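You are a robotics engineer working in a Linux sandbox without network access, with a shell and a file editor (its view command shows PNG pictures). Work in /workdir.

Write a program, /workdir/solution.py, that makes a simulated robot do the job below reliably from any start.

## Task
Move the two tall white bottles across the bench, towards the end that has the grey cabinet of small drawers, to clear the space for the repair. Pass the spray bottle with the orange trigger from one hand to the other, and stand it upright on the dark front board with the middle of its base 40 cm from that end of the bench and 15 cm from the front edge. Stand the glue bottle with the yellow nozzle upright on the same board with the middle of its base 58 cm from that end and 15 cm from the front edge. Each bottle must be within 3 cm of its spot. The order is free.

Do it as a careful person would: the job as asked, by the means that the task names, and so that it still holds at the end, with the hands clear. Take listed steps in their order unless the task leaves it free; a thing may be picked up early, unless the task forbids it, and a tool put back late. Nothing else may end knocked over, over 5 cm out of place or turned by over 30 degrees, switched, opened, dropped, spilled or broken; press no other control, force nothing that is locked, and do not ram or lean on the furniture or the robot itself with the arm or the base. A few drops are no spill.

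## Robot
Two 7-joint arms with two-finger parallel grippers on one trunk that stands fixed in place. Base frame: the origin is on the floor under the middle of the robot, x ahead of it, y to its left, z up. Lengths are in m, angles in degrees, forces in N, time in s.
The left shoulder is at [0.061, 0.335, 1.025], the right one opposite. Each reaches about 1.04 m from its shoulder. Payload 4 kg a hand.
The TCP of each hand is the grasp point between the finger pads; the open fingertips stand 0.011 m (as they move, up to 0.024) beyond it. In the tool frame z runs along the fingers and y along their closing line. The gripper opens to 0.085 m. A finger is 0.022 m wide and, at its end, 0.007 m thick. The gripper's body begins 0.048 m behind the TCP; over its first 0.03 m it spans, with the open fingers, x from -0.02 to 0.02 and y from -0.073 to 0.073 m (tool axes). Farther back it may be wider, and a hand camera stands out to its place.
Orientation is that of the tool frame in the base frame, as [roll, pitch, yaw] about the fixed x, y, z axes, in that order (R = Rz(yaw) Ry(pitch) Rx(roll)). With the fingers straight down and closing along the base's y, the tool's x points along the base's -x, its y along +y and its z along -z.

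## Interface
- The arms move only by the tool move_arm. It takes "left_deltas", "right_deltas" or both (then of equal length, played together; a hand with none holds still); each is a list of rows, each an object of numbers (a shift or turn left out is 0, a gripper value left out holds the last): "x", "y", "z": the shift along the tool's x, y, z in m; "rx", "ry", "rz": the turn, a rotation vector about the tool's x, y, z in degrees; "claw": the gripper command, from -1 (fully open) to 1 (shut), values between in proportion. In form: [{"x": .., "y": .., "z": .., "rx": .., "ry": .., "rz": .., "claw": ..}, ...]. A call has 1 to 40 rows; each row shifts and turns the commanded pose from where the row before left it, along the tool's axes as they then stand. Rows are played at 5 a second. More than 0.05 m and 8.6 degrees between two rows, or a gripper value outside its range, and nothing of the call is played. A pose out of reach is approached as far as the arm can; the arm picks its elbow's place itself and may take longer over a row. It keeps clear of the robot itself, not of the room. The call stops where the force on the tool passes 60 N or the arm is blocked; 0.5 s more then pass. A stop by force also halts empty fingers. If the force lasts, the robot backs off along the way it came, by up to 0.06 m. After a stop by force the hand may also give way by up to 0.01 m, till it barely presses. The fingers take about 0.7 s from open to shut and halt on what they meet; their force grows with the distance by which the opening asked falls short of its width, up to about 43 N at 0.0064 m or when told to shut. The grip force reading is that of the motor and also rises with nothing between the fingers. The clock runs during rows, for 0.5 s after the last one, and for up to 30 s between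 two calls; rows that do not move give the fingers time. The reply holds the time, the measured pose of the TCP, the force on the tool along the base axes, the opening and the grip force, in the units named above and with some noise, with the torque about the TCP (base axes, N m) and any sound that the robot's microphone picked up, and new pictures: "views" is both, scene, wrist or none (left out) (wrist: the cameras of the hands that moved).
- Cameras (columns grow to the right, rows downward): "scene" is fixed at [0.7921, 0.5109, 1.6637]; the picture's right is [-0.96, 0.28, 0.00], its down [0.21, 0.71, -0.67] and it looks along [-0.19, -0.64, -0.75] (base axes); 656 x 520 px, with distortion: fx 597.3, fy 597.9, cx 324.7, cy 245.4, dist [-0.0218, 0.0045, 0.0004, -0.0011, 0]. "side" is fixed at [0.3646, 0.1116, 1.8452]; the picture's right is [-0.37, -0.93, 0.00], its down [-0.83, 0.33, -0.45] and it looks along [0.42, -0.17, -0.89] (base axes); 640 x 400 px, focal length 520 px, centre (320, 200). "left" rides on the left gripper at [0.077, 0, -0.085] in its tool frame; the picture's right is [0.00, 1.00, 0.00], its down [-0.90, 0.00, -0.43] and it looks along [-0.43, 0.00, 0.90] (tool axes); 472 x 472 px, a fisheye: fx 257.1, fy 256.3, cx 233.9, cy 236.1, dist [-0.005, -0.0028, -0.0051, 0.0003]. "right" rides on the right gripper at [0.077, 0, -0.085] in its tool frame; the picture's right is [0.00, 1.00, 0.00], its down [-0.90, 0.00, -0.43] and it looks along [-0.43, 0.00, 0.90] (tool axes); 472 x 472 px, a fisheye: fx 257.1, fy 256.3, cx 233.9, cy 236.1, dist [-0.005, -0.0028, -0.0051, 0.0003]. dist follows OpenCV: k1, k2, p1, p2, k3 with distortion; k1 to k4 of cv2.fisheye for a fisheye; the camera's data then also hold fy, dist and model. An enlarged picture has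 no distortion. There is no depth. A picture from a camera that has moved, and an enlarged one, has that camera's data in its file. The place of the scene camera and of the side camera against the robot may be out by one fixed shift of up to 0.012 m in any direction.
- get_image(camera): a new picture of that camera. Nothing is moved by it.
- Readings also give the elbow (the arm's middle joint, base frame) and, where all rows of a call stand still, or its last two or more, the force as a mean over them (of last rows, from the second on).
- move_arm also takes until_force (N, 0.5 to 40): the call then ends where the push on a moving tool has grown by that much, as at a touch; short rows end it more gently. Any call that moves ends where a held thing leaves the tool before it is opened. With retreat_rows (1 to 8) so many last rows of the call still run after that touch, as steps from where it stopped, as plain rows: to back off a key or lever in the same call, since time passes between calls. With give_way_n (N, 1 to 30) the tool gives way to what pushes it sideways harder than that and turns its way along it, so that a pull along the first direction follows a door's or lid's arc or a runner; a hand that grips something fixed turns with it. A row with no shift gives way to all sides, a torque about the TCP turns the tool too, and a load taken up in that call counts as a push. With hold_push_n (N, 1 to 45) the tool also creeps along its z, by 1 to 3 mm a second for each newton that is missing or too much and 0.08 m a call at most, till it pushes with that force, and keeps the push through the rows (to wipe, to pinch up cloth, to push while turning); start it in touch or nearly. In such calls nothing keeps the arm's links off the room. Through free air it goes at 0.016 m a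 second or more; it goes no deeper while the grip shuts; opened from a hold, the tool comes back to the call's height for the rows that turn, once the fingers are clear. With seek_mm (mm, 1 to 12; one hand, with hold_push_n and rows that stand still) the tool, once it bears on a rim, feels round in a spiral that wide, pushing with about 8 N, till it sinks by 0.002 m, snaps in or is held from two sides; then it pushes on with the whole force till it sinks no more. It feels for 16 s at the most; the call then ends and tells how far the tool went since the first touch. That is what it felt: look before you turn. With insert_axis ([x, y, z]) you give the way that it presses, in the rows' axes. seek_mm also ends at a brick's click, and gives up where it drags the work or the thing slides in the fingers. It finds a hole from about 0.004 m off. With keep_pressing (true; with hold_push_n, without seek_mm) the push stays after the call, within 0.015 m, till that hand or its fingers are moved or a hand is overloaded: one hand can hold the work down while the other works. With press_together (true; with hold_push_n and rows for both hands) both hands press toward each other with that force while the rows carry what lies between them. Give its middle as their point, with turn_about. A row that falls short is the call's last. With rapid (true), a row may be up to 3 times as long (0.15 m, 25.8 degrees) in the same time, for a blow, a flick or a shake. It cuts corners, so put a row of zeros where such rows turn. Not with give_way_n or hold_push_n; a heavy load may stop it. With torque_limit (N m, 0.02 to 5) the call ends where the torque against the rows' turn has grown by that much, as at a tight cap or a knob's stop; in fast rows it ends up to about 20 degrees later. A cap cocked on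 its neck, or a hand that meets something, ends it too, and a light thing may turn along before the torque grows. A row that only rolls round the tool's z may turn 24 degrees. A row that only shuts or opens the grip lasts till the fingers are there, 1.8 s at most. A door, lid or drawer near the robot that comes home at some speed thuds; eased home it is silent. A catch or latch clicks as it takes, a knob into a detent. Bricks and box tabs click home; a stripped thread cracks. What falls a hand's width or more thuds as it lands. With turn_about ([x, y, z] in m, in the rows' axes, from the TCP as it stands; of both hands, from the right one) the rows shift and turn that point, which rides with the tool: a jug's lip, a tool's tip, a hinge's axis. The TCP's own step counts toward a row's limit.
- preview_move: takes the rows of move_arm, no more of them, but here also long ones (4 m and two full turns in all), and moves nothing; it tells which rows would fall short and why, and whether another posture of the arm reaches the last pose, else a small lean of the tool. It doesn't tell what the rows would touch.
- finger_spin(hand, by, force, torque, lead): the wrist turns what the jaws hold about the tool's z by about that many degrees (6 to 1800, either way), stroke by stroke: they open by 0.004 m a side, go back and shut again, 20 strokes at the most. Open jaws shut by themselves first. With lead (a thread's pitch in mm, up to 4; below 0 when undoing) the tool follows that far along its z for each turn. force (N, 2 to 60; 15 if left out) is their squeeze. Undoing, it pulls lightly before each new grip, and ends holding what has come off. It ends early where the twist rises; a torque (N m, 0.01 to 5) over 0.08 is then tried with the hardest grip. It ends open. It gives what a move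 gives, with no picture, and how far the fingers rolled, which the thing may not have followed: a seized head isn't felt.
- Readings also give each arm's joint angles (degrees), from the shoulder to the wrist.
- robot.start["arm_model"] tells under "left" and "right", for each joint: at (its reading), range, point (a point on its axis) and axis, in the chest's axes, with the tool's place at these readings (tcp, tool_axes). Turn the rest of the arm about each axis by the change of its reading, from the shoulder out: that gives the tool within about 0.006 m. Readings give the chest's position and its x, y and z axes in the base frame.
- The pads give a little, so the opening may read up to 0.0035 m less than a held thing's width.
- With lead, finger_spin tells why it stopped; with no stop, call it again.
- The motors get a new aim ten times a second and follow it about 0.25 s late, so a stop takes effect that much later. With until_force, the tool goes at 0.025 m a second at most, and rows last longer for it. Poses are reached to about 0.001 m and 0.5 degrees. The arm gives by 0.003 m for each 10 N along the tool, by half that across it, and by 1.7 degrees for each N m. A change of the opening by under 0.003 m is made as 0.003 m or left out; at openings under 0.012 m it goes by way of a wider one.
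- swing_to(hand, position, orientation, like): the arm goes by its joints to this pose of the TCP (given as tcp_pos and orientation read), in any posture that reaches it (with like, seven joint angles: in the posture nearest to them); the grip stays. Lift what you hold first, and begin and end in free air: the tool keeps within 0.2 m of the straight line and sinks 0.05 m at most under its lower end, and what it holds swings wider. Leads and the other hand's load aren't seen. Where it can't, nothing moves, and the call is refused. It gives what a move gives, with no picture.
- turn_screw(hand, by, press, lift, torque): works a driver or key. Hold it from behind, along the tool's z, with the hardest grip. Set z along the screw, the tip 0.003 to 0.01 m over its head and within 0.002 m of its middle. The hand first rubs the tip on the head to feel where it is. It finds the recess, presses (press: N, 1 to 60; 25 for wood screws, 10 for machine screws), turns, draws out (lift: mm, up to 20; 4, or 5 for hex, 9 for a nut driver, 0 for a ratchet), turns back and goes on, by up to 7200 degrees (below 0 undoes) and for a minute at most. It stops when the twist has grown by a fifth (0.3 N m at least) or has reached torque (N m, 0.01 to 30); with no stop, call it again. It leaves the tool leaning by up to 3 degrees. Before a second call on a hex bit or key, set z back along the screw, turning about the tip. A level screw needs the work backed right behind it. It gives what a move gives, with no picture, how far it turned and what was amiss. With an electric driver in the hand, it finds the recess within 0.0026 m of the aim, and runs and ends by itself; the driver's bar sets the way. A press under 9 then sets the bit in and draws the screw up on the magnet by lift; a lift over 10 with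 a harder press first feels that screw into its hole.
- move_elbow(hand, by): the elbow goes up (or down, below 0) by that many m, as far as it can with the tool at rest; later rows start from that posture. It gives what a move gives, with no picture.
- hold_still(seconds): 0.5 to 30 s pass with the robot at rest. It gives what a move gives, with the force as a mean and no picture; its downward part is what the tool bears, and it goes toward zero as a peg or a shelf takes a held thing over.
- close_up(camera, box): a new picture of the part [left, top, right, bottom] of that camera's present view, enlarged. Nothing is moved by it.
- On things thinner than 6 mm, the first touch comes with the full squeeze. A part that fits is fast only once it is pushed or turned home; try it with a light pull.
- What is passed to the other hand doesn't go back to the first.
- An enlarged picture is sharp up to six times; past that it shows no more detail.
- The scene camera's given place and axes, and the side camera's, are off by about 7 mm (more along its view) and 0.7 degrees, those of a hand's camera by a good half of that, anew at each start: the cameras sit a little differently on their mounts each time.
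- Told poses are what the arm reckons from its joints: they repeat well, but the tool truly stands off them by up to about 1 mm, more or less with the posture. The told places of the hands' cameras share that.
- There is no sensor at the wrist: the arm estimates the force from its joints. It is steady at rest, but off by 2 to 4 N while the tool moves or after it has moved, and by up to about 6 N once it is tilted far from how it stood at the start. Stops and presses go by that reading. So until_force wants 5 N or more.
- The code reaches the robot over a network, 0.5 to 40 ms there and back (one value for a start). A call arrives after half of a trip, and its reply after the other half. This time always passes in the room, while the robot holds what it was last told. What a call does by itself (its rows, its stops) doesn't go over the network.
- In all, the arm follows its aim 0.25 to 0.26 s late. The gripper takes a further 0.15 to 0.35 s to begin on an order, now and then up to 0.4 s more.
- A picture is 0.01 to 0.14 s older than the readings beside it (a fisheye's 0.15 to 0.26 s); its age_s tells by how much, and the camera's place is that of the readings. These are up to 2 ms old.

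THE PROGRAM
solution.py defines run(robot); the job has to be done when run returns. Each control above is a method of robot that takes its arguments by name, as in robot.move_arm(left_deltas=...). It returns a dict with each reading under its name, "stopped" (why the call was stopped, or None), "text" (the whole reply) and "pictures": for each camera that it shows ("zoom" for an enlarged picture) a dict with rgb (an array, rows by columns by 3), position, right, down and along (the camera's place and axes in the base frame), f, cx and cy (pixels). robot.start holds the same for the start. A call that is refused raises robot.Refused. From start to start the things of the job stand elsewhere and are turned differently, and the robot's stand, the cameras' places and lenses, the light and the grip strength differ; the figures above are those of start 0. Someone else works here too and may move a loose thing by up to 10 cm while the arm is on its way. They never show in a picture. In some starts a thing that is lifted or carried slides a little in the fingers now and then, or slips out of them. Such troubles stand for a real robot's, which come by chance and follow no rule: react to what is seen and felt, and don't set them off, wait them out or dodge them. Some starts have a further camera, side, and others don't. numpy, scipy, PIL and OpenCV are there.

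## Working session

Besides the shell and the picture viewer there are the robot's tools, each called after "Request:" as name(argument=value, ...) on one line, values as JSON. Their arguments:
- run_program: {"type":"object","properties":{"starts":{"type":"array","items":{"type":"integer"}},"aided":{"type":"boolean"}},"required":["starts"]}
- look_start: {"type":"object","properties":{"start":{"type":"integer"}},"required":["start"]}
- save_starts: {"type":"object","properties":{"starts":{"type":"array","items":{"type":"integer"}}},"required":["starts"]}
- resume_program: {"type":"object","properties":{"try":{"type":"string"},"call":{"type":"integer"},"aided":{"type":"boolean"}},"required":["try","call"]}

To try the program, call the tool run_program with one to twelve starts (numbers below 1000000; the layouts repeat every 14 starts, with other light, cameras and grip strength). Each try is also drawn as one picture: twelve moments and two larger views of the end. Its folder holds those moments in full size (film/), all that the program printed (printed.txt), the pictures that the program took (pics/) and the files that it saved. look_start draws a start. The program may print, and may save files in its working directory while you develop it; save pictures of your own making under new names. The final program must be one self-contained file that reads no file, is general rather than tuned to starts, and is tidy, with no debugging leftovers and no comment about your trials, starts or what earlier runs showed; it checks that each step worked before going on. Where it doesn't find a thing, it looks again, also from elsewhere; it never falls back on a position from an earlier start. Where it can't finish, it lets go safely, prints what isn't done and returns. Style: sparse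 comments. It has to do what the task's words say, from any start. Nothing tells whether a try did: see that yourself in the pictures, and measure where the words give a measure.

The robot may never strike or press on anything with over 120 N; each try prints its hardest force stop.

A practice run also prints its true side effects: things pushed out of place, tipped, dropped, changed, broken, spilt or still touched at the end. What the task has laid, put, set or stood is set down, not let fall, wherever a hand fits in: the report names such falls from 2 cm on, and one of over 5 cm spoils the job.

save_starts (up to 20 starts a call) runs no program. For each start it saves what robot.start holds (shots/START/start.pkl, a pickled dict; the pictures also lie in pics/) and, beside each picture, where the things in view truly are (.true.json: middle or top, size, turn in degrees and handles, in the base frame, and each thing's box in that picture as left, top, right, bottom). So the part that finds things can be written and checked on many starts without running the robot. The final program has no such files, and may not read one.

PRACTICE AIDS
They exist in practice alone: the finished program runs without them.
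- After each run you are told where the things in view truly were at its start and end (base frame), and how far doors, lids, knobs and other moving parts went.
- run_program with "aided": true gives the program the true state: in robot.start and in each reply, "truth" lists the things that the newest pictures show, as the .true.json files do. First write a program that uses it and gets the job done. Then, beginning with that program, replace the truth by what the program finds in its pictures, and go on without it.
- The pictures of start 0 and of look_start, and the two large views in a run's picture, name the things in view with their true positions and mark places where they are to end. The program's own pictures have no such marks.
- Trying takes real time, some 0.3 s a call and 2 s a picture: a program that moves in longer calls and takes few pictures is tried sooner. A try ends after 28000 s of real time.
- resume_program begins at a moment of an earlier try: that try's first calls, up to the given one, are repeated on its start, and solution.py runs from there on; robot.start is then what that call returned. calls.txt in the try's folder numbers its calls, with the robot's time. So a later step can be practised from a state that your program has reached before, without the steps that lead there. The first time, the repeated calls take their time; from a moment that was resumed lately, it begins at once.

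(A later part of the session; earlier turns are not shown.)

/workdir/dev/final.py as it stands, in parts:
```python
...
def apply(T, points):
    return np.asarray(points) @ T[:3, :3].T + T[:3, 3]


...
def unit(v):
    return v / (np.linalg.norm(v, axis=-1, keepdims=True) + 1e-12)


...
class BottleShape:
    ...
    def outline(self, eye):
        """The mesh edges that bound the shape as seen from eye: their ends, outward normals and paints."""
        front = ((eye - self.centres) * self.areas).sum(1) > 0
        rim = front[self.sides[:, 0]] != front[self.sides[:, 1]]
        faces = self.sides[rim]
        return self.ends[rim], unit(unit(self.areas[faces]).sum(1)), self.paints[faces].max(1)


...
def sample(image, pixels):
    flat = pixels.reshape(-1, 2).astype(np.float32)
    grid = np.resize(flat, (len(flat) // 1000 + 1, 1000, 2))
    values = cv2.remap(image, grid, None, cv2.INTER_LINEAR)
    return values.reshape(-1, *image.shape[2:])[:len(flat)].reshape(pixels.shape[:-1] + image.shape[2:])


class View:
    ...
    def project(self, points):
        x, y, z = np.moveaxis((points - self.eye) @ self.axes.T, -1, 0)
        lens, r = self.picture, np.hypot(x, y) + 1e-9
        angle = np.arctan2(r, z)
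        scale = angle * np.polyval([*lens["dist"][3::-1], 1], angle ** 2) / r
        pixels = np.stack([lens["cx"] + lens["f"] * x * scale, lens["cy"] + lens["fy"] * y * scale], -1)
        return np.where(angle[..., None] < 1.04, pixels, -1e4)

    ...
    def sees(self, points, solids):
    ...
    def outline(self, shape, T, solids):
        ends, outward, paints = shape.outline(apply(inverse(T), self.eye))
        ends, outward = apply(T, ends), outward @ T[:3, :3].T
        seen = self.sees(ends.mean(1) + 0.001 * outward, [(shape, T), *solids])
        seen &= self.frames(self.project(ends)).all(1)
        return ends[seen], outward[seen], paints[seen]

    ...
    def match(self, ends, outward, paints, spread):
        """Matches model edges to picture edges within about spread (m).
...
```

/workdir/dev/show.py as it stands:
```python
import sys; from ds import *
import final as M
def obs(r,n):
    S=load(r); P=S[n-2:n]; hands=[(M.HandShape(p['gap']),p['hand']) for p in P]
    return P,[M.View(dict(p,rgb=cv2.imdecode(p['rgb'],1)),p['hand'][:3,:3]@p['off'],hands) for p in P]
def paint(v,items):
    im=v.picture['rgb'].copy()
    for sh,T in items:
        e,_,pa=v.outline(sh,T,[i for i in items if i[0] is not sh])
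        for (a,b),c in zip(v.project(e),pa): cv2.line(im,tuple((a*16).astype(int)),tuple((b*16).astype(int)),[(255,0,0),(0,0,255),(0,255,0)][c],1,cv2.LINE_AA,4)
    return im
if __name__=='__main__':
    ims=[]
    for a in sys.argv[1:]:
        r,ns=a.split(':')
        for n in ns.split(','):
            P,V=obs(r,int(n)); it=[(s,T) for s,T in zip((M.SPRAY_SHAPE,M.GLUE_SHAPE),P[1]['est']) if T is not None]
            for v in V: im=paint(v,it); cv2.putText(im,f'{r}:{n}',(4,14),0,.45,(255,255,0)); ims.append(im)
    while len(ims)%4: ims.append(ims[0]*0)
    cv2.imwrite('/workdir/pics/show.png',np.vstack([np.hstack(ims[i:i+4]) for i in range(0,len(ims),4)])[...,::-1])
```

```bash
cd /workdir; for d in runs/014_start29 runs/014_start33 ; do echo "== $d"; grep -v "glue seen -" $d/log.txt | sed -n '/>> pass_over/,/>> survey/p' | cut -c1-190; done; echo; grep -v "glue seen -" runs/014_start39/log.txt | sed -n '/>> pass_over/,$p' | head -60 | cut -c1-200
```

```text
== runs/014_start29
>> pass_over
>> close_on left spray bottle  0
66.8 L move_ [0.685 0.244 1.024] -69 0 F [1.6, -1.3, -1.2] gap 0.0852 0.0 [-32  58 -19  83 -79  78 138] 
      OBS32 spra seen right [0.59, 0.59] [0.744 0.104 0.874] yaw -70 tilt 1.2 rel [0.    0.    0.002] ERR [ 2. -0.  0.] 0 ttilt 1 foot 0.873 1.9s
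70.5 L move_ [0.715 0.174 1.023] -69 0 F [1.3, -1.7, -1.5] gap 0.0852 0.1 [-26  59 -22  81 -83  72 138] 
      OBS34 spra seen right [0.57, 0.57] [0.742 0.103 0.874] yaw -70 tilt 0.8 rel [0.    0.    0.002] ERR [ 1. -0.  0.] 0 ttilt 1 foot 0.873 1.9s
74.3 L move_ [0.74  0.103 1.024] -70 0 F [0.9, -1.8, -0.4] gap 0.0852 0.0 [-18  60 -22  77 -87  67 137] 
      OBS36 spra seen right [0.41, 0.41] [0.743 0.105 0.874] yaw -70 tilt 1.3 rel [ 0.    -0.     0.002] ERR [1. 1. 1.] 0 ttilt 1 foot 0.873 2.2s
78.4 L move_ [0.74  0.103 1.024] -70 0 F [1.0, -2.2, -0.5] gap 0.0435 21.1 [-18  60 -22  77 -87  67 137] 
80.7 R move_ [0.74  0.1   1.067] 72 -4 F [-3.2, -4.4, -3.8] gap 0.0852 0.0 [   9   59   -9   71 -110   65  138] 
      OBS38 spra seen left [0.53, 0.53] [0.742 0.109 0.873] yaw -70 tilt 2.1 rel [-0.    -0.001 -0.   ] ERR [2. 1. 0.] 0 ttilt 1 foot 0.871 2.0s
83.9 R move_ [0.739 0.1   1.063] 72 -4 F [-3.8, -5.1, -3.8] gap 0.0852 0.1 [   9   59   -9   72 -110   65  138] 
86.2 R move_ [ 0.703 -0.014  1.054] 72 -4 F [-3.3, -3.3, -4.8] gap 0.0852 0.0 [  -2   55   -7   85 -105   76  143] 
      OBS40 spra seen left [0.41, 0.41] [0.739 0.104 0.873] yaw -70 tilt 0.5 rel [ 0. -0. -0.] ERR [1. 1. 1.] 0 ttilt 1 foot 0.871 2.0s
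>> carry spray bottle 
90.4 L move_ [0.752 0.16  1.023] -66 0 F [0.5, -1.7, -1.2] gap 0.0435 21.2 [-22  60 -21  77 -86  68 136] 
      OBS42 spra seen left [0.41, 0.42] [0.751 0.163 0.874] yaw -66 tilt 1.0 rel [ 0.001 -0.    -0.   ] ERR [0. 1. 1.] 0 ttilt 1 foot 0.871 1.9s
94.4 L move_ [0.766 0.216 1.022] -62 0 F [0.8, -2.4, -2.7] gap 0.0435 20.6 [-26  61 -20  75 -86  70 135] 
      OBS44 spra seen left [0.39, 0.4] [0.765 0.22  0.873] yaw -62 tilt 1.3 rel [ 0.001 -0.001 -0.001] ERR [0. 2. 2.] 0 ttilt 1 foot 0.87 1.9s
98.5 L move_ [0.779 0.272 1.022] -59 0 F [1.5, -1.3, -2.5] gap 0.0435 20.4 [-30  62 -19  72 -85  71 133] 
      OBS46 spra seen left [0.39, 0.39] [0.777 0.277 0.874] yaw -58 tilt 1.4 rel [ 0.001 -0.001 -0.002] ERR [-0.  3.  1.] 1 ttilt 1 foot 0.871 1.7s
102.3 L move_ [0.791 0.329 1.023] -55 0 F [1.3, -1.2, -3.2] gap 0.0435 20.6 [-33  63 -18  69 -85  72 131] 
      OBS48 spra seen left [0.35, 0.35] [0.789 0.335 0.874] yaw -54 tilt 1.6 rel [ 0.001 -0.001 -0.002] ERR [0. 3. 2.] 1 ttilt 0 foot 0.871 1.8s
>> set_down spray bottle 
105.7 L move_ [0.792 0.322 1.009] -55 0 F [2.4, -1.3, -2.1] gap 0.0435 20.5 [-33  64 -18  70 -85  71 133] 
108.2 L move_ [0.792 0.323 1.001] -55 0 F [0.5, 0.6, 5.4] gap 0.0435 20.3 [-33  65 -18  69 -86  72 134] 
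109.3 L hold_ [0.792 0.323 1.001] -55 0 F [0.2, 0.4, 4.9] gap 0.0435 20.8 [-33  65 -18  69 -86  72 134] 
110.4 L hold_ [0.792 0.323 1.001] -55 0 F [0.6, 0.5, 5.1] gap 0.0435 20.8 [-33  65 -18  69 -86  72 134] 
111.6 L hold_ [0.792 0.323 1.001] -55 0 F [0.7, 0.6, 5.1] gap 0.0435 20.7 [-33  65 -18  69 -86  72 134] 
      OBS50 spra seen left [0.37, 0.37] [0.79  0.327 0.852] yaw -54 tilt 1.2 rel [ 0.001 -0.001 -0.002] ERR [-0.  3.  2.] 1 ttilt 0 foot 0.85 4.2s
117.5 L move_ [0.792 0.323 1.001] -55 0 F [0.9, -1.2, 0.8] gap 0.0852 0.1 [-33  65 -18  69 -86  72 134] 
118.7 L move_ [0.792 0.323 0.992] -55 0 F [0.9, 0.2, 0.8] gap 0.0852 0.0 [-33  66 -18  69 -85  71 135] 
119.8 L hold_ [0.792 0.322 0.993] -55 0 F [0.9, 0.2, 0.7] gap 0.0852 0.1 [-33  66 -18  69 -85  71 135] 
120.9 L hold_ [0.792 0.322 0.993] -55 0 F [0.8, 0.1, 0.8] gap 0.0852 0.0 [-33  66 -18  69 -85  71 135] 
122.0 L hold_ [0.792 0.322 0.993] -55 0 F [0.9, 0.1, 0.8] gap 0.0852 0.1 [-33  66 -18  69 -85  71 135] 
124.3 L move_ [0.723 0.421 0.992] -55 0 F [0.0, -1.6, 0.0] gap 0.0852 0.1 [-43  64 -16  72 -79  81 135] 
      OBS52 spra seen - [0.61, 0.61, 0.61, 0.61, 0.1, 0.61, 0.22] [0.793 0.324 0.85 ] yaw -54 tilt 0.0 ERR [ 1.  2. -0.] 1 ttilt 0 foot 0.85 10.0s
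>> survey
== runs/014_start33
>> pass_over
>> close_on left spray bottle  0
74.6 L move_ [0.655 0.252 1.024] -76 0 F [-5.7, -0.4, -0.9] gap 0.0851 0.1 [-33  59 -18  80 -73  85 136] 
      OBS36 spra seen right [0.61, 0.61] [0.699 0.114 0.874] yaw -76 tilt 3.3 rel [-0.002 -0.     0.004] ERR [ 1. -3.  0.] 0 ttilt 3 foot 0.87 1.9s
78.1 L move_ [0.676 0.18  1.024] -76 0 F [-4.3, 1.3, -0.6] gap 0.0851 0.0 [-27  59 -21  81 -77  78 136] 
      OBS38 spra seen right [0.59, 0.59] [0.699 0.116 0.874] yaw -75 tilt 3.5 rel [-0.003 -0.     0.005] ERR [ 1. -2. -0.] 1 ttilt 3 foot 0.87 1.9s
81.6 L move_ [0.695 0.109 1.023] -76 0 F [-3.8, 0.8, -1.6] gap 0.0851 0.0 [-20  60 -23  80 -81  71 137] 
      OBS40 spra seen right [0.51, 0.51] [0.698 0.115 0.874] yaw -75 tilt 3.5 rel [-0.003 -0.     0.004] ERR [ 0. -2.  0.] 1 ttilt 3 foot 0.87 2.1s
85.6 L move_ [0.695 0.11  1.023] -76 0 F [-4.2, 0.5, -1.7] gap 0.044 29.6 [-21  59 -23  80 -81  71 137] 
87.5 R move_ [0.693 0.1   1.07 ] 64 -4 F [3.2, -0.3, 0.8] gap 0.0847 0.0 [  14   50   -5   91 -126   66  152] 
      OBS42 spra seen left [0.59, 0.61] [0.699 0.117 0.873] yaw -75 tilt 3.9 rel [ 0.    -0.     0.003] ERR [ 1. -2. -0.] 1 ttilt 4 foot 0.868 2.0s
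90.6 R move_ [0.692 0.1   1.066] 64 -4 F [3.4, -0.3, 1.2] gap 0.0847 0.0 [  14   51   -5   91 -127   66  152] 
93.1 R move_ [ 0.641 -0.007  1.057] 64 -4 F [4.5, -0.8, -0.2] gap 0.0847 0.1 [   4   46   -2  106 -120   79  157] 
      OBS44 spra seen left [0.53, 0.53] [0.697 0.116 0.873] yaw -75 tilt 2.9 rel [ 0.    -0.     0.002] ERR [ 0. -1. -0.] 1 ttilt 4 foot 0.869 1.8s
>> carry spray bottle 
97.0 L move_ [0.711 0.163 1.022] -69 0 F [-4.8, -1.2, -3.6] gap 0.044 29.5 [-25  58 -22  83 -84  70 140] 
      OBS46 spra seen left [0.52, 0.53] [0.713 0.17  0.872] yaw -68 tilt 3.2 rel [ 0.    -0.     0.002] ERR [ 1. -1. -0.] 1 ttilt 4 foot 0.868 3.9s
103.1 L move_ [0.726 0.215 1.022] -62 0 F [-4.6, -1.7, -2.7] gap 0.044 29.5 [-29  58 -21  85 -88  70 142] 
      OBS48 spra seen left [0.52, 0.52] [0.727 0.222 0.872] yaw -61 tilt 3.3 rel [ 0.    -0.     0.002] ERR [ 1. -1. -0.] 1 ttilt 3 foot 0.869 3.8s
109.1 L move_ [0.742 0.269 1.022] -55 0 F [-2.4, -2.3, -2.6] gap 0.044 30.2 [-32  57 -20  86 -91  68 144] 
      OBS50 spra seen left [0.55, 0.55] [0.743 0.277 0.873] yaw -54 tilt 3.8 rel [ 0.    -0.     0.003] ERR [ 1. -0.  0.] 1 ttilt 4 foot 0.869 4.0s
>> set_down spray bottle 
114.5 L move_ [0.742 0.269 1.009] -55 0 F [-3.5, -0.8, -3.0] gap 0.044 29.7 [-33  59 -20  86 -91  68 145] 
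117.0 L move_ [0.742 0.269 1.002] -55 -1 F [-6.9, 2.6, 4.1] gap 0.044 29.4 [-33  60 -20  86 -91  69 146] 
118.1 L hold_ [0.742 0.269 1.002] -55 -1 F [-7.1, 2.6, 4.1] gap 0.044 29.0 [-33  60 -20  86 -91  69 146] 
119.2 L hold_ [0.742 0.269 1.002] -55 -1 F [-6.7, 2.6, 4.0] gap 0.044 29.1 [-33  60 -20  86 -91  69 146] 
120.3 L hold_ [0.742 0.269 1.002] -55 -1 F [-7.0, 2.7, 4.1] gap 0.044 29.4 [-33  60 -20  86 -91  69 146] 
      OBS52 spra seen left [0.57, 0.57] [0.743 0.275 0.852] yaw -54 tilt 2.9 rel [ 0.    -0.     0.003] ERR [ 1. -1.  0.] 1 ttilt 3 foot 0.849 4.2s
126.8 L move_ [0.742 0.269 1.002] -55 -1 F [-4.3, 0.9, -0.9] gap 0.0851 0.0 [-33  60 -20  86 -91  69 146] 
127.9 L move_ [0.742 0.268 0.994] -55 0 F [-4.7, -0.5, -0.5] gap 0.0851 0.0 [-32  60 -20  86 -91  69 147] 
129.0 L hold_ [0.742 0.268 0.994] -55 0 F [-4.5, -0.5, -0.5] gap 0.0851 0.1 [-32  60 -20  86 -91  69 147] 
131.5 L move_ [0.672 0.366 0.993] -55 0 F [-4.7, -2.2, 0.2] gap 0.0851 0.1 [-44  59 -17  90 -83  78 146] 
      OBS54 spra seen - [0.63] [0.744 0.273 0.85 ] yaw -55 tilt 0.0 ERR [ 1. -2. -0.] -0 ttilt 0 foot 0.85 0.3s
>> survey

>> pass_over
>> close_on left spray bottle  0
79.5 L move_ [0.641 0.248 1.025] -78 0 F [-6.9, 3.7, -0.5] gap 0.0851 0.1 [-34  58 -19  81 -71  86 136] 
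      OBS32 spra seen right [0.54, 0.54] [0.676 0.1   0.875] yaw -77 tilt 0.7 rel [-0.     0.     0.001] ERR [ 2. -2. -0.] 1 ttilt 0 foot 0.875 1.9s
82.9 L move_ [0.658 0.176 1.025] -78 0 F [-5.7, 4.8, -0.9] gap 0.0851 0.1 [-28  58 -21  83 -76  78 137] 
      OBS34 spra seen right [0.54, 0.54] [0.675 0.102 0.875] yaw -78 tilt 0.2 rel [-0.001  0.     0.002] ERR [ 2. -1. -1.] 0 ttilt 0 foot 0.875 2.0s
86.4 L move_ [0.674 0.103 1.025] -78 0 F [-6.2, 5.0, -1.2] gap 0.0851 0.0 [-20  58 -23  83 -80  73 138] 
      OBS36 spra seen right [0.41, 0.41] [0.678 0.102 0.875] yaw -79 tilt 1.0 rel [-0.001  0.001  0.002] ERR [ 3. -1. -0.] -1 ttilt 0 foot 0.875 2.2s
90.7 L move_ [0.673 0.104 1.025] -78 0 F [-7.1, 5.8, -1.2] gap 0.0441 21.0 [-21  58 -23  83 -80  73 139] 
92.9 R move_ [0.674 0.101 1.069] 64 -4 F [-2.2, -0.3, -1.6] gap 0.0851 0.1 [  18   49    0   95 -129   70  153] 
      OBS38 spra seen left [0.45, 0.45] [0.679 0.109 0.873] yaw -78 tilt 2.2 rel [ 0.    -0.003  0.002] ERR [ 3.  1. -1.] 0 ttilt 1 foot 0.873 1.9s
96.0 R move_ [0.673 0.1   1.065] 64 -4 F [-2.9, 0.6, -2.7] gap 0.0851 0.1 [  18   49    0   95 -129   70  153] 
98.2 R move_ [ 0.622 -0.008  1.057] 64 -4 F [-1.8, 2.5, -2.8] gap 0.0851 0.0 [   8   45    4  110 -121   83  158] 
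      OBS40 spra seen left [0.36, 0.36] [0.675 0.103 0.874] yaw -77 tilt 0.7 rel [ 0.001 -0.002  0.001] ERR [ 2.  2. -0.] 1 ttilt 1 foot 0.873 1.9s
>> carry spray bottle 
102.2 L move_ [0.68  0.162 1.024] -70 0 F [-6.1, 3.8, -3.7] gap 0.0441 20.3 [-26  56 -22  88 -83  72 143] 
      OBS42 spra seen left [0.36, 0.36] [0.68  0.16  0.874] yaw -70 tilt 1.6 rel [ 0.001 -0.002 -0.001] ERR [ 1.  2. -0.] 0 ttilt 1 foot 0.873 4.0s
108.5 L move_ [0.687 0.211 1.028] -64 0 F [-6.4, 3.4, -0.4] gap 0.0357 20.6 [-31  55 -22  92 -87  71 145] stopped in row 7 (left hand): the held thing left the tool; the commanded pose is now the 
Setback: the left hand did not arrive: stopped in row 7 (left hand): the held thing left the tool; the commanded pose is now the measured one.
>> let_go
      OBS44 spra UNSEEN left [0.31, 0.3] [0.687 0.209 0.879] yaw -63 tilt 1.9 rel [ 0.001 -0.002 -0.001] ERR [-2. 15. 25.] 3 ttilt 7 foot 0.847 3.8s
>> set_down spray bottle 
113.8 L move_ [0.687 0.206 1.026] -64 -2 F [-6.8, 1.0, 22.1] gap 0.0357 21.4 [-31  56 -22  92 -87  72 148] 
114.9 L hold_ [0.687 0.206 1.026] -64 -2 F [-6.8, 1.1, 22.2] gap 0.0357 20.9 [-31  56 -22  92 -87  72 147] 
116.0 L hold_ [0.687 0.206 1.026] -64 -2 F [-6.7, 1.0, 22.2] gap 0.0357 20.9 [-31  56 -22  92 -87  72 147] 
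117.2 L hold_ [0.687 0.206 1.026] -64 -2 F [-6.8, 1.0, 22.1] gap 0.0357 20.9 [-31  56 -22  92 -87  72 147] 
119.1 L move_ [0.687 0.203 1.026] -64 -3 F [-7.9, 3.1, 0.3] gap 0.0357 21.3 [-31  57 -23  92 -88  72 148] stopped in row 7 (left hand): the force on the tool changed by as much as was asked; the c
      OBS46 spra UNSEEN left [0.34, 0.34] [0.692 0.196 0.877] yaw -64 tilt 3.7 rel [ 0.001 -0.002 -0.001] ERR [-2. 13. 25.] 2 ttilt 5 foot 0.848 3.8s
124.9 L move_ [0.687 0.203 1.025] -64 -3 F [-7.1, 3.4, -0.3] gap 0.0357 20.4 [-31  57 -23  92 -88  72 148] stopped in row 7 (left hand): the force on the tool changed by as much as was asked; the c
      OBS48 spra seen left [0.36, 0.35] [0.682 0.18  0.852] yaw -64 tilt 6.5 rel [-0.025 -0.001  0.012] ERR [ 1. -0. -0.] 2 ttilt 5 foot 0.848 3.6s
129.8 L move_ [0.687 0.205 1.025] -64 -3 F [-6.0, 4.3, -0.8] gap 0.0851 0.0 [-31  57 -23  91 -87  72 148] 
130.9 L move_ [0.687 0.205 1.021] -64 -3 F [-6.0, 4.3, -0.8] gap 0.0851 0.1 [-31  57 -23  91 -87  72 149] 
133.2 L move_ [0.635 0.312 1.016] -64 -3 F [-6.6, 4.4, -1.0] gap 0.0851 0.1 [-42  57 -19  92 -78  82 147] 
>> survey
135.6 L move_ [0.56 0.42 1.17] -45 22 F [-5.2, 2.7, -0.4] gap 0.0851 0.1 [-51  19  -9  97 -68  78 113] 
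140.2 R move_ [ 0.56 -0.46  1.2 ] 28 22 F [-2.6, 2.2, -1.7] gap 0.0851 0.0 [-22  10  30 104 -78  75 108] 
      OBS50 spra seen - [0.68] [0.684 0.182 0.85 ] yaw -67 tilt 0.0 ERR [ 2. -2. -0.] 0 ttilt 0 foot 0.85 0.5s
>> pick_up spray bottle   
>> close_on left spray bottle  0
143.3 L move_ [0.624 0.323 0.999] -66 0 F [-5.2, 4.7, -0.8] gap 0.0851 0.0 [-43  57 -18  91 -74  82 145] 
      OBS52 spra seen - [0.49, 0.49, 0.49, 0.49, 0.19, 0.21, 0.17] [0.685 0.184 0.85 ] yaw -66 tilt 0.0 ERR [ 3. -0. -0.] 1 ttilt 0 foot 0.85 10.7s
155.7 L move_ [0.654 0.254 1.   ] -66 0 F [-6.3, 4.5, -1.5] gap 0.0851 0.1 [-36  58 -20  92 -80  76 147] 
      OBS54 spra seen - [0.45, 0.45, 0.45, 0.45, 0.45, 0.18, 0.45] [0.685 0.184 0.85 ] yaw -66 tilt 0.0 ERR [ 3.  0. -1.] 1 ttilt 0 foot 0.85 10.4s
167.7 L move_ [0.684 0.186 1.   ] -67 0 F [-6.3, 3.6, -1.0] gap 0.0851 0.1 [-29  59 -23  90 -85  70 147] 
      OBS56 spra UNSEEN - [0.26, 0.26, 0.26, 0.26, 0.08, 0.26, 0.08] [0.685 0.184 0.85 ] yaw -66 tilt 0.0 ERR [ 3.  0. -1.] 1 ttilt 0 foot 0.85 13.8s
Setback: the spray bottle is not where the left hand was going.
>> let_go
182.7 L move_ [0.683 0.186 0.996] -67 0 F [-6.1, 3.4, -0.7] gap 0.0851 0.1 [-29  59 -23  90 -85  70 147] 
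185.0 L move_ [0.635 0.297 0.996] -67 0 F [-5.7, 2.6, -1.4] gap 0.0851 0.2 [-41  58 -19  91 -76  80 145] 
      OBS58 spra UNSEEN - [0.47, 0.47, 0.47, 0.47, 0.47, 0.47, 0.26] [0.685 0.184 0.85 ] yaw -66 tilt 0.0 ERR [ 3.  0. -1.] 1 ttilt 0 foot 0.85 10.8s
>> survey
198.4 L move_ [0.56  0.419 1.17 ] -45 22 F [-3.6, 3.8, -1.9] gap 0.0851 0.1 [-52  19 -10  97 -68  77 113] 
      OBS60 spra seen - [0.7] [0.685 0.184 0.85 ] yaw -66 tilt 0.0 ERR [ 3.  0. -1.] 1 ttilt 0 foot 0.85 1.0s
>> pick_up spray bottle   
>> close_on left spray bottle  0
201.9 L move_ [0.624 0.323 1.   ] -66 0 F [-6.0, 3.3, -1.0] gap 0.0851 0.1 [-43  58 -18  91 -74  83 145] 
      OBS62 spra seen - [0.49, 0.49, 0.49, 0.49, 0.27, 0.21, 0.2] [0.685 0.184 0.85 ] yaw -66 tilt 0.0 ERR [ 3.  0. -1.] 1 ttilt 0 foot 0.85 10.6s
214.0 L move_ [0.653 0.255 1.   ] -66 0 F [-6.4, 4.9, -0.8] gap 0.0851 0.1 [-36  58 -21  92 -79  76 147] 
      OBS64 spra seen - [0.45, 0.45, 0.45, 0.45, 0.45, 0.16, 0.45] [0.684 0.182 0.85 ] yaw -66 tilt 0.0 ERR [ 2. -2. -1.] 1 ttilt 0 foot 0.85 9.6s
225.3 L move_ [0.684 0.184 1.001] -66 0 F [-6.4, 4.6, -1.2] gap 0.0851 0.0 [-29  58 -24  91 -85  69 147] 
```

```bash
cd /workdir && grep -v "spra seen -" runs/014_start36/log.txt | sed -n '/>> pass_over/,$p' | cut -c1-200
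```

```text
>> pass_over
>> close_on left spray bottle  0
74.4 L move_ [0.663 0.246 1.024] -67 0 F [-0.1, 0.3, 0.7] gap 0.0851 0.1 [-34  55 -19  90 -81  78 142] 
      OBS36 spra seen right [0.65] [0.727 0.114 0.873] yaw -67 tilt 3.3 rel [-0.004  0.     0.005] ERR [ 2. -2. -1.] 1 ttilt 3 foot 0.871 0.6s
      OBS36 glue seen - [0.0] [ 0.781 -0.13   0.85 ] yaw 84 tilt 0.0 ERR [-1. -3.  0.] -4 ttilt 0 foot 0.85 0.6s
76.5 L move_ [0.693 0.177 1.023] -67 0 F [-0.9, 2.5, -0.7] gap 0.0851 0.0 [-27  56 -21  88 -86  71 143] 
      OBS38 spra seen right [0.63] [0.727 0.115 0.873] yaw -67 tilt 3.4 rel [-0.004  0.     0.006] ERR [ 2. -1. -1.] 1 ttilt 3 foot 0.871 0.6s
      OBS38 glue seen - [0.0] [ 0.781 -0.13   0.85 ] yaw 84 tilt 0.0 ERR [-1. -3.  0.] -4 ttilt 0 foot 0.85 0.6s
78.9 L move_ [0.723 0.109 1.023] -67 0 F [-0.2, 0.6, 1.5] gap 0.0851 0.1 [-20  58 -23  84 -90  65 143] 
      OBS40 spra seen right [0.57, 0.57] [0.729 0.116 0.874] yaw -68 tilt 3.8 rel [-0.004  0.     0.006] ERR [ 2. -1. -1.] 0 ttilt 3 foot 0.871 1.9s
      OBS40 glue seen - [0.0] [ 0.781 -0.13   0.85 ] yaw 84 tilt 0.0 ERR [-1. -3.  0.] -4 ttilt 0 foot 0.85 1.9s
83.1 L move_ [0.722 0.11  1.023] -67 0 F [-0.5, 0.2, 0.2] gap 0.0444 29.3 [-20  58 -23  84 -90  65 143] 
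85.3 R move_ [0.721 0.1   1.07 ] 72 -4 F [4.7, 1.4, 1.6] gap 0.0851 0.1 [   7   57  -12   76 -109   64  141] 
      OBS42 spra seen left [0.56, 0.56] [0.729 0.117 0.873] yaw -67 tilt 3.9 rel [ 0.    -0.001  0.002] ERR [ 2. -0. -1.] -0 ttilt 3 foot 0.87 2.0s
      OBS42 glue seen - [0.0] [ 0.781 -0.13   0.85 ] yaw 84 tilt 0.0 ERR [-1. -3.  0.] -4 ttilt 0 foot 0.85 2.0s
88.5 R move_ [0.721 0.099 1.065] 72 -4 F [3.7, -0.2, 2.5] gap 0.0851 0.0 [   7   57  -12   76 -109   64  142] 
90.8 R move_ [ 0.683 -0.015  1.058] 72 -4 F [4.2, 1.5, 0.8] gap 0.0851 0.1 [  -4   53  -10   89 -104   75  146] 
      OBS44 spra seen left [0.55, 0.54] [0.728 0.115 0.873] yaw -67 tilt 3.2 rel [ 0.    -0.     0.003] ERR [ 2. -1. -1.] -0 ttilt 3 foot 0.87 1.8s
      OBS44 glue seen - [0.0] [ 0.781 -0.13   0.85 ] yaw 84 tilt 0.0 ERR [-1. -3.  0.] -4 ttilt 0 foot 0.85 1.8s
>> carry spray bottle 
94.8 L move_ [0.728 0.163 1.022] -63 0 F [-0.9, 0.2, 0.3] gap 0.0444 29.4 [-24  57 -22  86 -91  66 145] 
      OBS46 spra seen left [0.53, 0.53] [0.733 0.17  0.873] yaw -63 tilt 3.2 rel [ 0.001 -0.001  0.001] ERR [ 1.  0. -0.] 0 ttilt 4 foot 0.87 1.8s
      OBS46 glue seen - [0.0] [ 0.781 -0.13   0.85 ] yaw 84 tilt 0.0 ERR [-1. -3.  0.] -4 ttilt 0 foot 0.85 1.8s
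98.8 L move_ [0.732 0.216 1.022] -59 0 F [-1.1, -0.5, -1.3] gap 0.0444 29.5 [-29  57 -21  87 -91  68 144] 
      OBS48 spra seen left [0.5, 0.5] [0.734 0.224 0.873] yaw -59 tilt 3.5 rel [ 0.001 -0.001  0.002] ERR [ 1. -1. -0.] -0 ttilt 3 foot 0.87 1.8s
      OBS48 glue seen - [0.65] [ 0.784 -0.133  0.85 ] yaw 83 tilt 0.0 ERR [ 2. -6.  0.] -5 ttilt 0 foot 0.85 1.8s
102.8 L move_ [0.736 0.27  1.022] -55 0 F [-1.2, -2.3, -2.1] gap 0.0444 29.8 [-33  57 -20  87 -91  69 144] 
      OBS50 spra seen left [0.46, 0.46] [0.739 0.279 0.874] yaw -55 tilt 3.5 rel [ 0.001 -0.001  0.002] ERR [ 2.  1. -1.] -0 ttilt 3 foot 0.871 1.6s
      OBS50 glue seen - [0.6] [ 0.784 -0.133  0.85 ] yaw 83 tilt 0.0 ERR [ 2. -6.  0.] -5 ttilt 0 foot 0.85 1.6s
>> set_down spray bottle 
105.8 L move_ [0.738 0.269 1.008] -55 0 F [-1.8, 1.5, 0.3] gap 0.0444 29.3 [-33  58 -20  87 -91  69 146] 
108.1 L move_ [0.738 0.27  1.   ] -55 -1 F [-3.0, 0.7, 4.1] gap 0.0444 29.1 [-33  60 -20  86 -91  70 147] 
109.2 L hold_ [0.738 0.27  1.   ] -55 -1 F [-3.1, 0.7, 4.2] gap 0.0444 29.0 [-33  60 -20  86 -91  70 147] 
110.4 L hold_ [0.738 0.27  1.   ] -55 -1 F [-3.2, 0.7, 4.2] gap 0.0444 29.0 [-33  60 -20  86 -91  70 147] 
111.5 L hold_ [0.738 0.27  1.   ] -55 -1 F [-3.2, 0.7, 4.2] gap 0.0444 29.4 [-33  60 -20  86 -91  70 147] 
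      OBS52 spra seen left [0.54, 0.54] [0.742 0.275 0.851] yaw -55 tilt 2.5 rel [ 0.001 -0.     0.002] ERR [ 1. -1. -1.] 1 ttilt 2 foot 0.849 1.7s
      OBS52 glue seen - [0.69] [ 0.782 -0.133  0.85 ] yaw 101 tilt 0.0 ERR [-0. -6. -0.] 13 ttilt 0 foot 0.85 1.7s
114.3 L move_ [0.738 0.269 0.996] -55 0 F [-1.3, -0.9, 0.8] gap 0.0851 0.0 [-32  60 -20  87 -91  69 147] 
115.4 L move_ [0.738 0.269 0.993] -55 0 F [-1.4, -0.8, 1.8] gap 0.0851 0.0 [-32  60 -20  86 -91  69 147] 
117.5 L move_ [0.669 0.368 0.992] -55 0 F [0.5, -0.7, 1.7] gap 0.0851 0.0 [-44  58 -16  90 -82  79 147] 
      OBS54 glue seen - [0.55] [ 0.782 -0.133  0.85 ] yaw 101 tilt 0.0 ERR [-0. -6. -0.] 13 ttilt 0 foot 0.85 0.4s
>> survey
120.3 L move_ [0.559 0.419 1.17 ] -44 22 F [-0.5, -2.3, -0.8] gap 0.0851 0.1 [-50  19  -7  98 -69  78 114] 
124.9 R move_ [ 0.558 -0.46   1.2  ] 28 22 F [3.3, 1.0, -2.2] gap 0.0851 0.1 [-35  10  14 104 -76  71 108] 
      OBS56 glue seen - [0.83] [ 0.781 -0.129  0.85 ] yaw 89 tilt 0.0 ERR [-1. -2.  0.] 1 ttilt 0 foot 0.85 0.4s
>> pick_up glue bottle   
>> close_on right glue bottle  -10
129.0 R move_ [ 0.752 -0.27   0.965] 79 20 F [2.7, 1.5, 3.5] gap 0.0851 0.1 [-19  66   0  46 -69  90 114] 
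      OBS58 glue seen - [0.87] [ 0.781 -0.127  0.85 ] yaw 87 tilt 0.0 ERR [-1.  0.  0.] -1 ttilt 0 foot 0.85 0.4s
131.2 R move_ [ 0.764 -0.199  0.941] 77 20 F [4.5, -0.2, 0.2] gap 0.0851 0.1 [-14  65   0  54 -72  81 118] 
      OBS60 glue seen - [0.88] [ 0.781 -0.127  0.85 ] yaw 89 tilt 0.0 ERR [-1.  0.  0.] 1 ttilt 0 foot 0.85 0.4s
133.4 R move_ [ 0.782 -0.13   0.915] 79 20 F [2.7, -0.9, 0.4] gap 0.0851 0.1 [ -8  70  -2  49 -73  77 116] 
      OBS62 glue seen - [0.86] [ 0.781 -0.127  0.85 ] yaw 90 tilt 0.0 ERR [-1. -0. -0.] 2 ttilt 0 foot 0.85 0.4s
136.0 R move_ [ 0.782 -0.13   0.915] 79 20 F [2.7, -1.0, 0.7] gap 0.042 28.6 [ -8  70  -2  49 -73  77 116] 
137.9 R move_ [ 0.781 -0.13   0.939] 79 20 F [4.6, 2.3, -2.5] gap 0.0399 28.7 [ -8  67  -2  50 -72  77 114] 
      OBS64 glue seen right [0.74] [ 0.784 -0.127  0.852] yaw 79 tilt 1.1 rel [-0.02   0.001  0.01 ] ERR [ 0.  0. -1.] -3 ttilt 0 foot 0.852 0.6s
Setback: the glue bottle has slid in the right hand.
>> let_go
      OBS66 glue seen right [0.72] [ 0.784 -0.127  0.852] yaw 79 tilt 1.1 rel [-0.02   0.001  0.01 ] ERR [ 0.  0. -1.] -3 ttilt 0 foot 0.852 0.6s
>> set_down glue bottle 
140.3 R move_ [ 0.781 -0.13   0.94 ] 79 20 F [4.6, 2.4, -2.6] gap 0.0399 28.6 [ -8  67  -2  50 -72  77 114] 
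141.8 R move_ [ 0.781 -0.129  0.936] 79 20 F [4.0, 1.2, 3.1] gap 0.0403 29.2 [ -7  68   0  49 -74  78 115] 
      OBS68 glue seen right [0.75] [ 0.784 -0.127  0.849] yaw 79 tilt 1.2 rel [-0.02   0.001  0.01 ] ERR [ 0.  1. -2.] -3 ttilt 0 foot 0.85 0.6s
143.8 R move_ [ 0.782 -0.13   0.934] 79 20 F [2.9, 2.8, 0.6] gap 0.0851 0.2 [ -7  68   0  49 -74  78 115] 
144.9 R move_ [ 0.782 -0.13   0.93 ] 79 20 F [3.0, 2.4, 1.4] gap 0.0851 0.0 [ -7  68   0  49 -74  78 115] 
147.0 R move_ [ 0.759 -0.241  0.972] 79 20 F [3.5, 2.8, 0.8] gap 0.0851 0.0 [-17  65   0  48 -69  87 114] 
>> survey
150.6 R move_ [ 0.561 -0.462  1.198] 28 22 F [3.2, 1.3, -0.9] gap 0.0851 0.1 [-37  10  12 103 -76  72 108] 
      OBS70 glue seen - [0.81] [ 0.781 -0.128  0.85 ] yaw 80 tilt 0.0 ERR [-2. -2. -1.] -2 ttilt 0 foot 0.85 0.4s
>> pick_up glue bottle   
>> close_on right glue bottle  0
154.7 R move_ [ 0.756 -0.27   0.966] 80 20 F [3.4, 0.8, 0.9] gap 0.0851 0.0 [-19  68   0  43 -68  91 112] 
      OBS72 glue seen - [0.84] [ 0.782 -0.126  0.85 ] yaw 86 tilt 0.0 ERR [-1. -0. -1.] 4 ttilt 0 foot 0.85 0.4s
157.0 R move_ [ 0.777 -0.2    0.941] 86 20 F [2.7, 0.0, -0.3] gap 0.0851 0.0 [-13  77  -1  27 -67  93 106] 
      OBS74 glue seen - [0.85] [ 0.782 -0.127  0.85 ] yaw 85 tilt 0.0 ERR [-1. -1. -1.] 3 ttilt 0 foot 0.85 0.5s
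159.2 R move_ [ 0.781 -0.13   0.915] 85 20 F [2.7, 0.7, -1.7] gap 0.0851 0.1 [ -8  75   0  35 -71  85 110] 
      OBS76 glue seen - [0.85] [ 0.782 -0.127  0.85 ] yaw 85 tilt 0.0 ERR [-1. -1. -1.] 3 ttilt 0 foot 0.85 0.4s
161.7 R move_ [ 0.781 -0.13   0.915] 85 20 F [3.0, 0.9, -1.5] gap 0.0399 29.5 [ -8  75   0  35 -71  85 110] 
163.0 R move_ [ 0.782 -0.13   0.94 ] 85 20 F [3.9, 1.1, -3.0] gap 0.0399 29.3 [ -8  74   0  35 -70  86 108] 
      OBS78 glue seen right [0.77] [ 0.783 -0.124  0.874] yaw 85 tilt 0.5 rel [ 0.001 -0.     0.006] ERR [ 0.  2. -1.] 2 ttilt 0 foot 0.875 0.5s
>> carry glue bottle 
Setback: there is no clear way to carry the glue bottle.
>> let_go
      OBS80 glue seen right [0.78] [ 0.783 -0.124  0.873] yaw 85 tilt 0.5 rel [ 0.    -0.     0.006] ERR [ 0.  2. -2.] 2 ttilt 0 foot 0.874 0.5s
>> set_down glue bottle 
165.5 R move_ [ 0.782 -0.13   0.927] 85 20 F [3.1, 0.7, 0.1] gap 0.0399 29.3 [ -8  74   0  35 -70  85 109] 
168.0 R move_ [ 0.782 -0.13   0.914] 85 20 F [1.4, 0.0, 3.7] gap 0.0395 27.5 [ -8  76  -1  35 -70  85 110] 
      OBS82 glue seen right [0.87] [ 0.781 -0.136  0.849] yaw 85 tilt 0.9 rel [-0.003 -0.    -0.007] ERR [-0.  1. -2.] -0 ttilt 0 foot 0.85 0.5s
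170.5 R move_ [ 0.782 -0.131  0.914] 85 20 F [1.1, 0.5, 0.9] gap 0.0851 0.0 [ -8  76  -1  35 -70  85 110] 
171.6 R move_ [ 0.782 -0.131  0.909] 85 20 F [1.1, 1.6, 1.3] gap 0.0851 0.1 [ -8  76  -1  35 -70  85 111] 
173.9 R move_ [ 0.772 -0.243  0.95 ] 85 20 F [3.3, 1.1, 2.5] gap 0.0851 0.1 [-17  76  -1  27 -67  96 106] 
>> survey
177.7 R move_ [ 0.56 -0.46  1.2 ] 28 22 F [4.4, 0.3, -2.5] gap 0.0851 0.0 [-38  10  11 104 -76  71 108] 
      OBS84 glue seen - [0.82] [ 0.779 -0.141  0.85 ] yaw 84 tilt 0.0 ERR [-2. -2.  0.] -1 ttilt 0 foot 0.85 0.5s
Done: the spray bottle stands on its spot.
Not done: the glue bottle is not seen standing on its spot.
```

```bash
cd /workdir/dev && python show.py 014_start39:42,44,52,56 014_start29:48 014_start33:48 && cat > t_marks.py <<'E'
import sys; from show import *
def marks(v,shape,T,solids=()):
    points, areas = M.apply(T, shape.centres[::3]), shape.areas[::3] @ T[:3, :3].T
    paints, size = shape.paints[::3], np.maximum((M.unit(v.eye - points) * areas).sum(1), 0)
    shown = size.copy()
    shown[size > 0] *= v.sees((points + 0.001 * M.unit(areas))[size > 0], [(shape, T), *solids])
    o = v.outline(shape, T, solids)
    if len(o[0])<10: return None
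    *_, length, support = v.match(*o, 0.001)
    m=[shown.sum()/size.sum(), length.sum(), np.average(support, weights=length * np.where(o[2] == M.LABEL, 0.2, 1))]
    for paint, image in ((M.WHITE, v.white), (M.TINTED, v.tinted)):
        own = paints == paint
        m.append(np.average(M.sample(image, v.project(points[own])), weights=shown[own]+1e-12))
    return np.array(m)
if __name__=='__main__':
  for a in sys.argv[1:]:
    r,ns=a.split(':')
    for n in ns.split(','):
        P,V=obs(r,int(n)); print(r,n,[marks(v,M.SPRAY_SHAPE,P[1]['est'][0]) for v in V])
E
python t_marks.py 014_start39:42,44,52,56 014_start29:48 014_start33:48
```

```text
014_start39 42 [array([   0.34, 1282.2 ,    0.5 ,    0.58,    0.48]), array([  0.92, 746.13,   0.94,   0.98,   0.8 ])]
014_start39 44 [array([   0.32, 1211.54,    0.08,    0.18,    0.29]), array([  0.92, 672.66,   0.38,   0.77,   0.13])]
014_start39 52 [array([  0.87, 879.65,   0.72,   0.83,   0.72]), array([  0.95, 312.1 ,   0.9 ,   0.97,   0.71])]
014_start39 56 [array([   0.39, 1256.3 ,    0.53,    0.61,    0.48]), array([  0.94, 303.19,   0.9 ,   0.97,   0.71])]
014_start29 48 [array([   0.35, 1316.78,    0.56,    0.62,    0.6 ]), array([  0.93, 509.53,   0.95,   0.97,   0.75])]
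014_start33 48 [array([   0.39, 1185.35,    0.7 ,    0.65,    0.87]), array([  0.93, 670.58,   0.94,   0.96,   0.81])]
```

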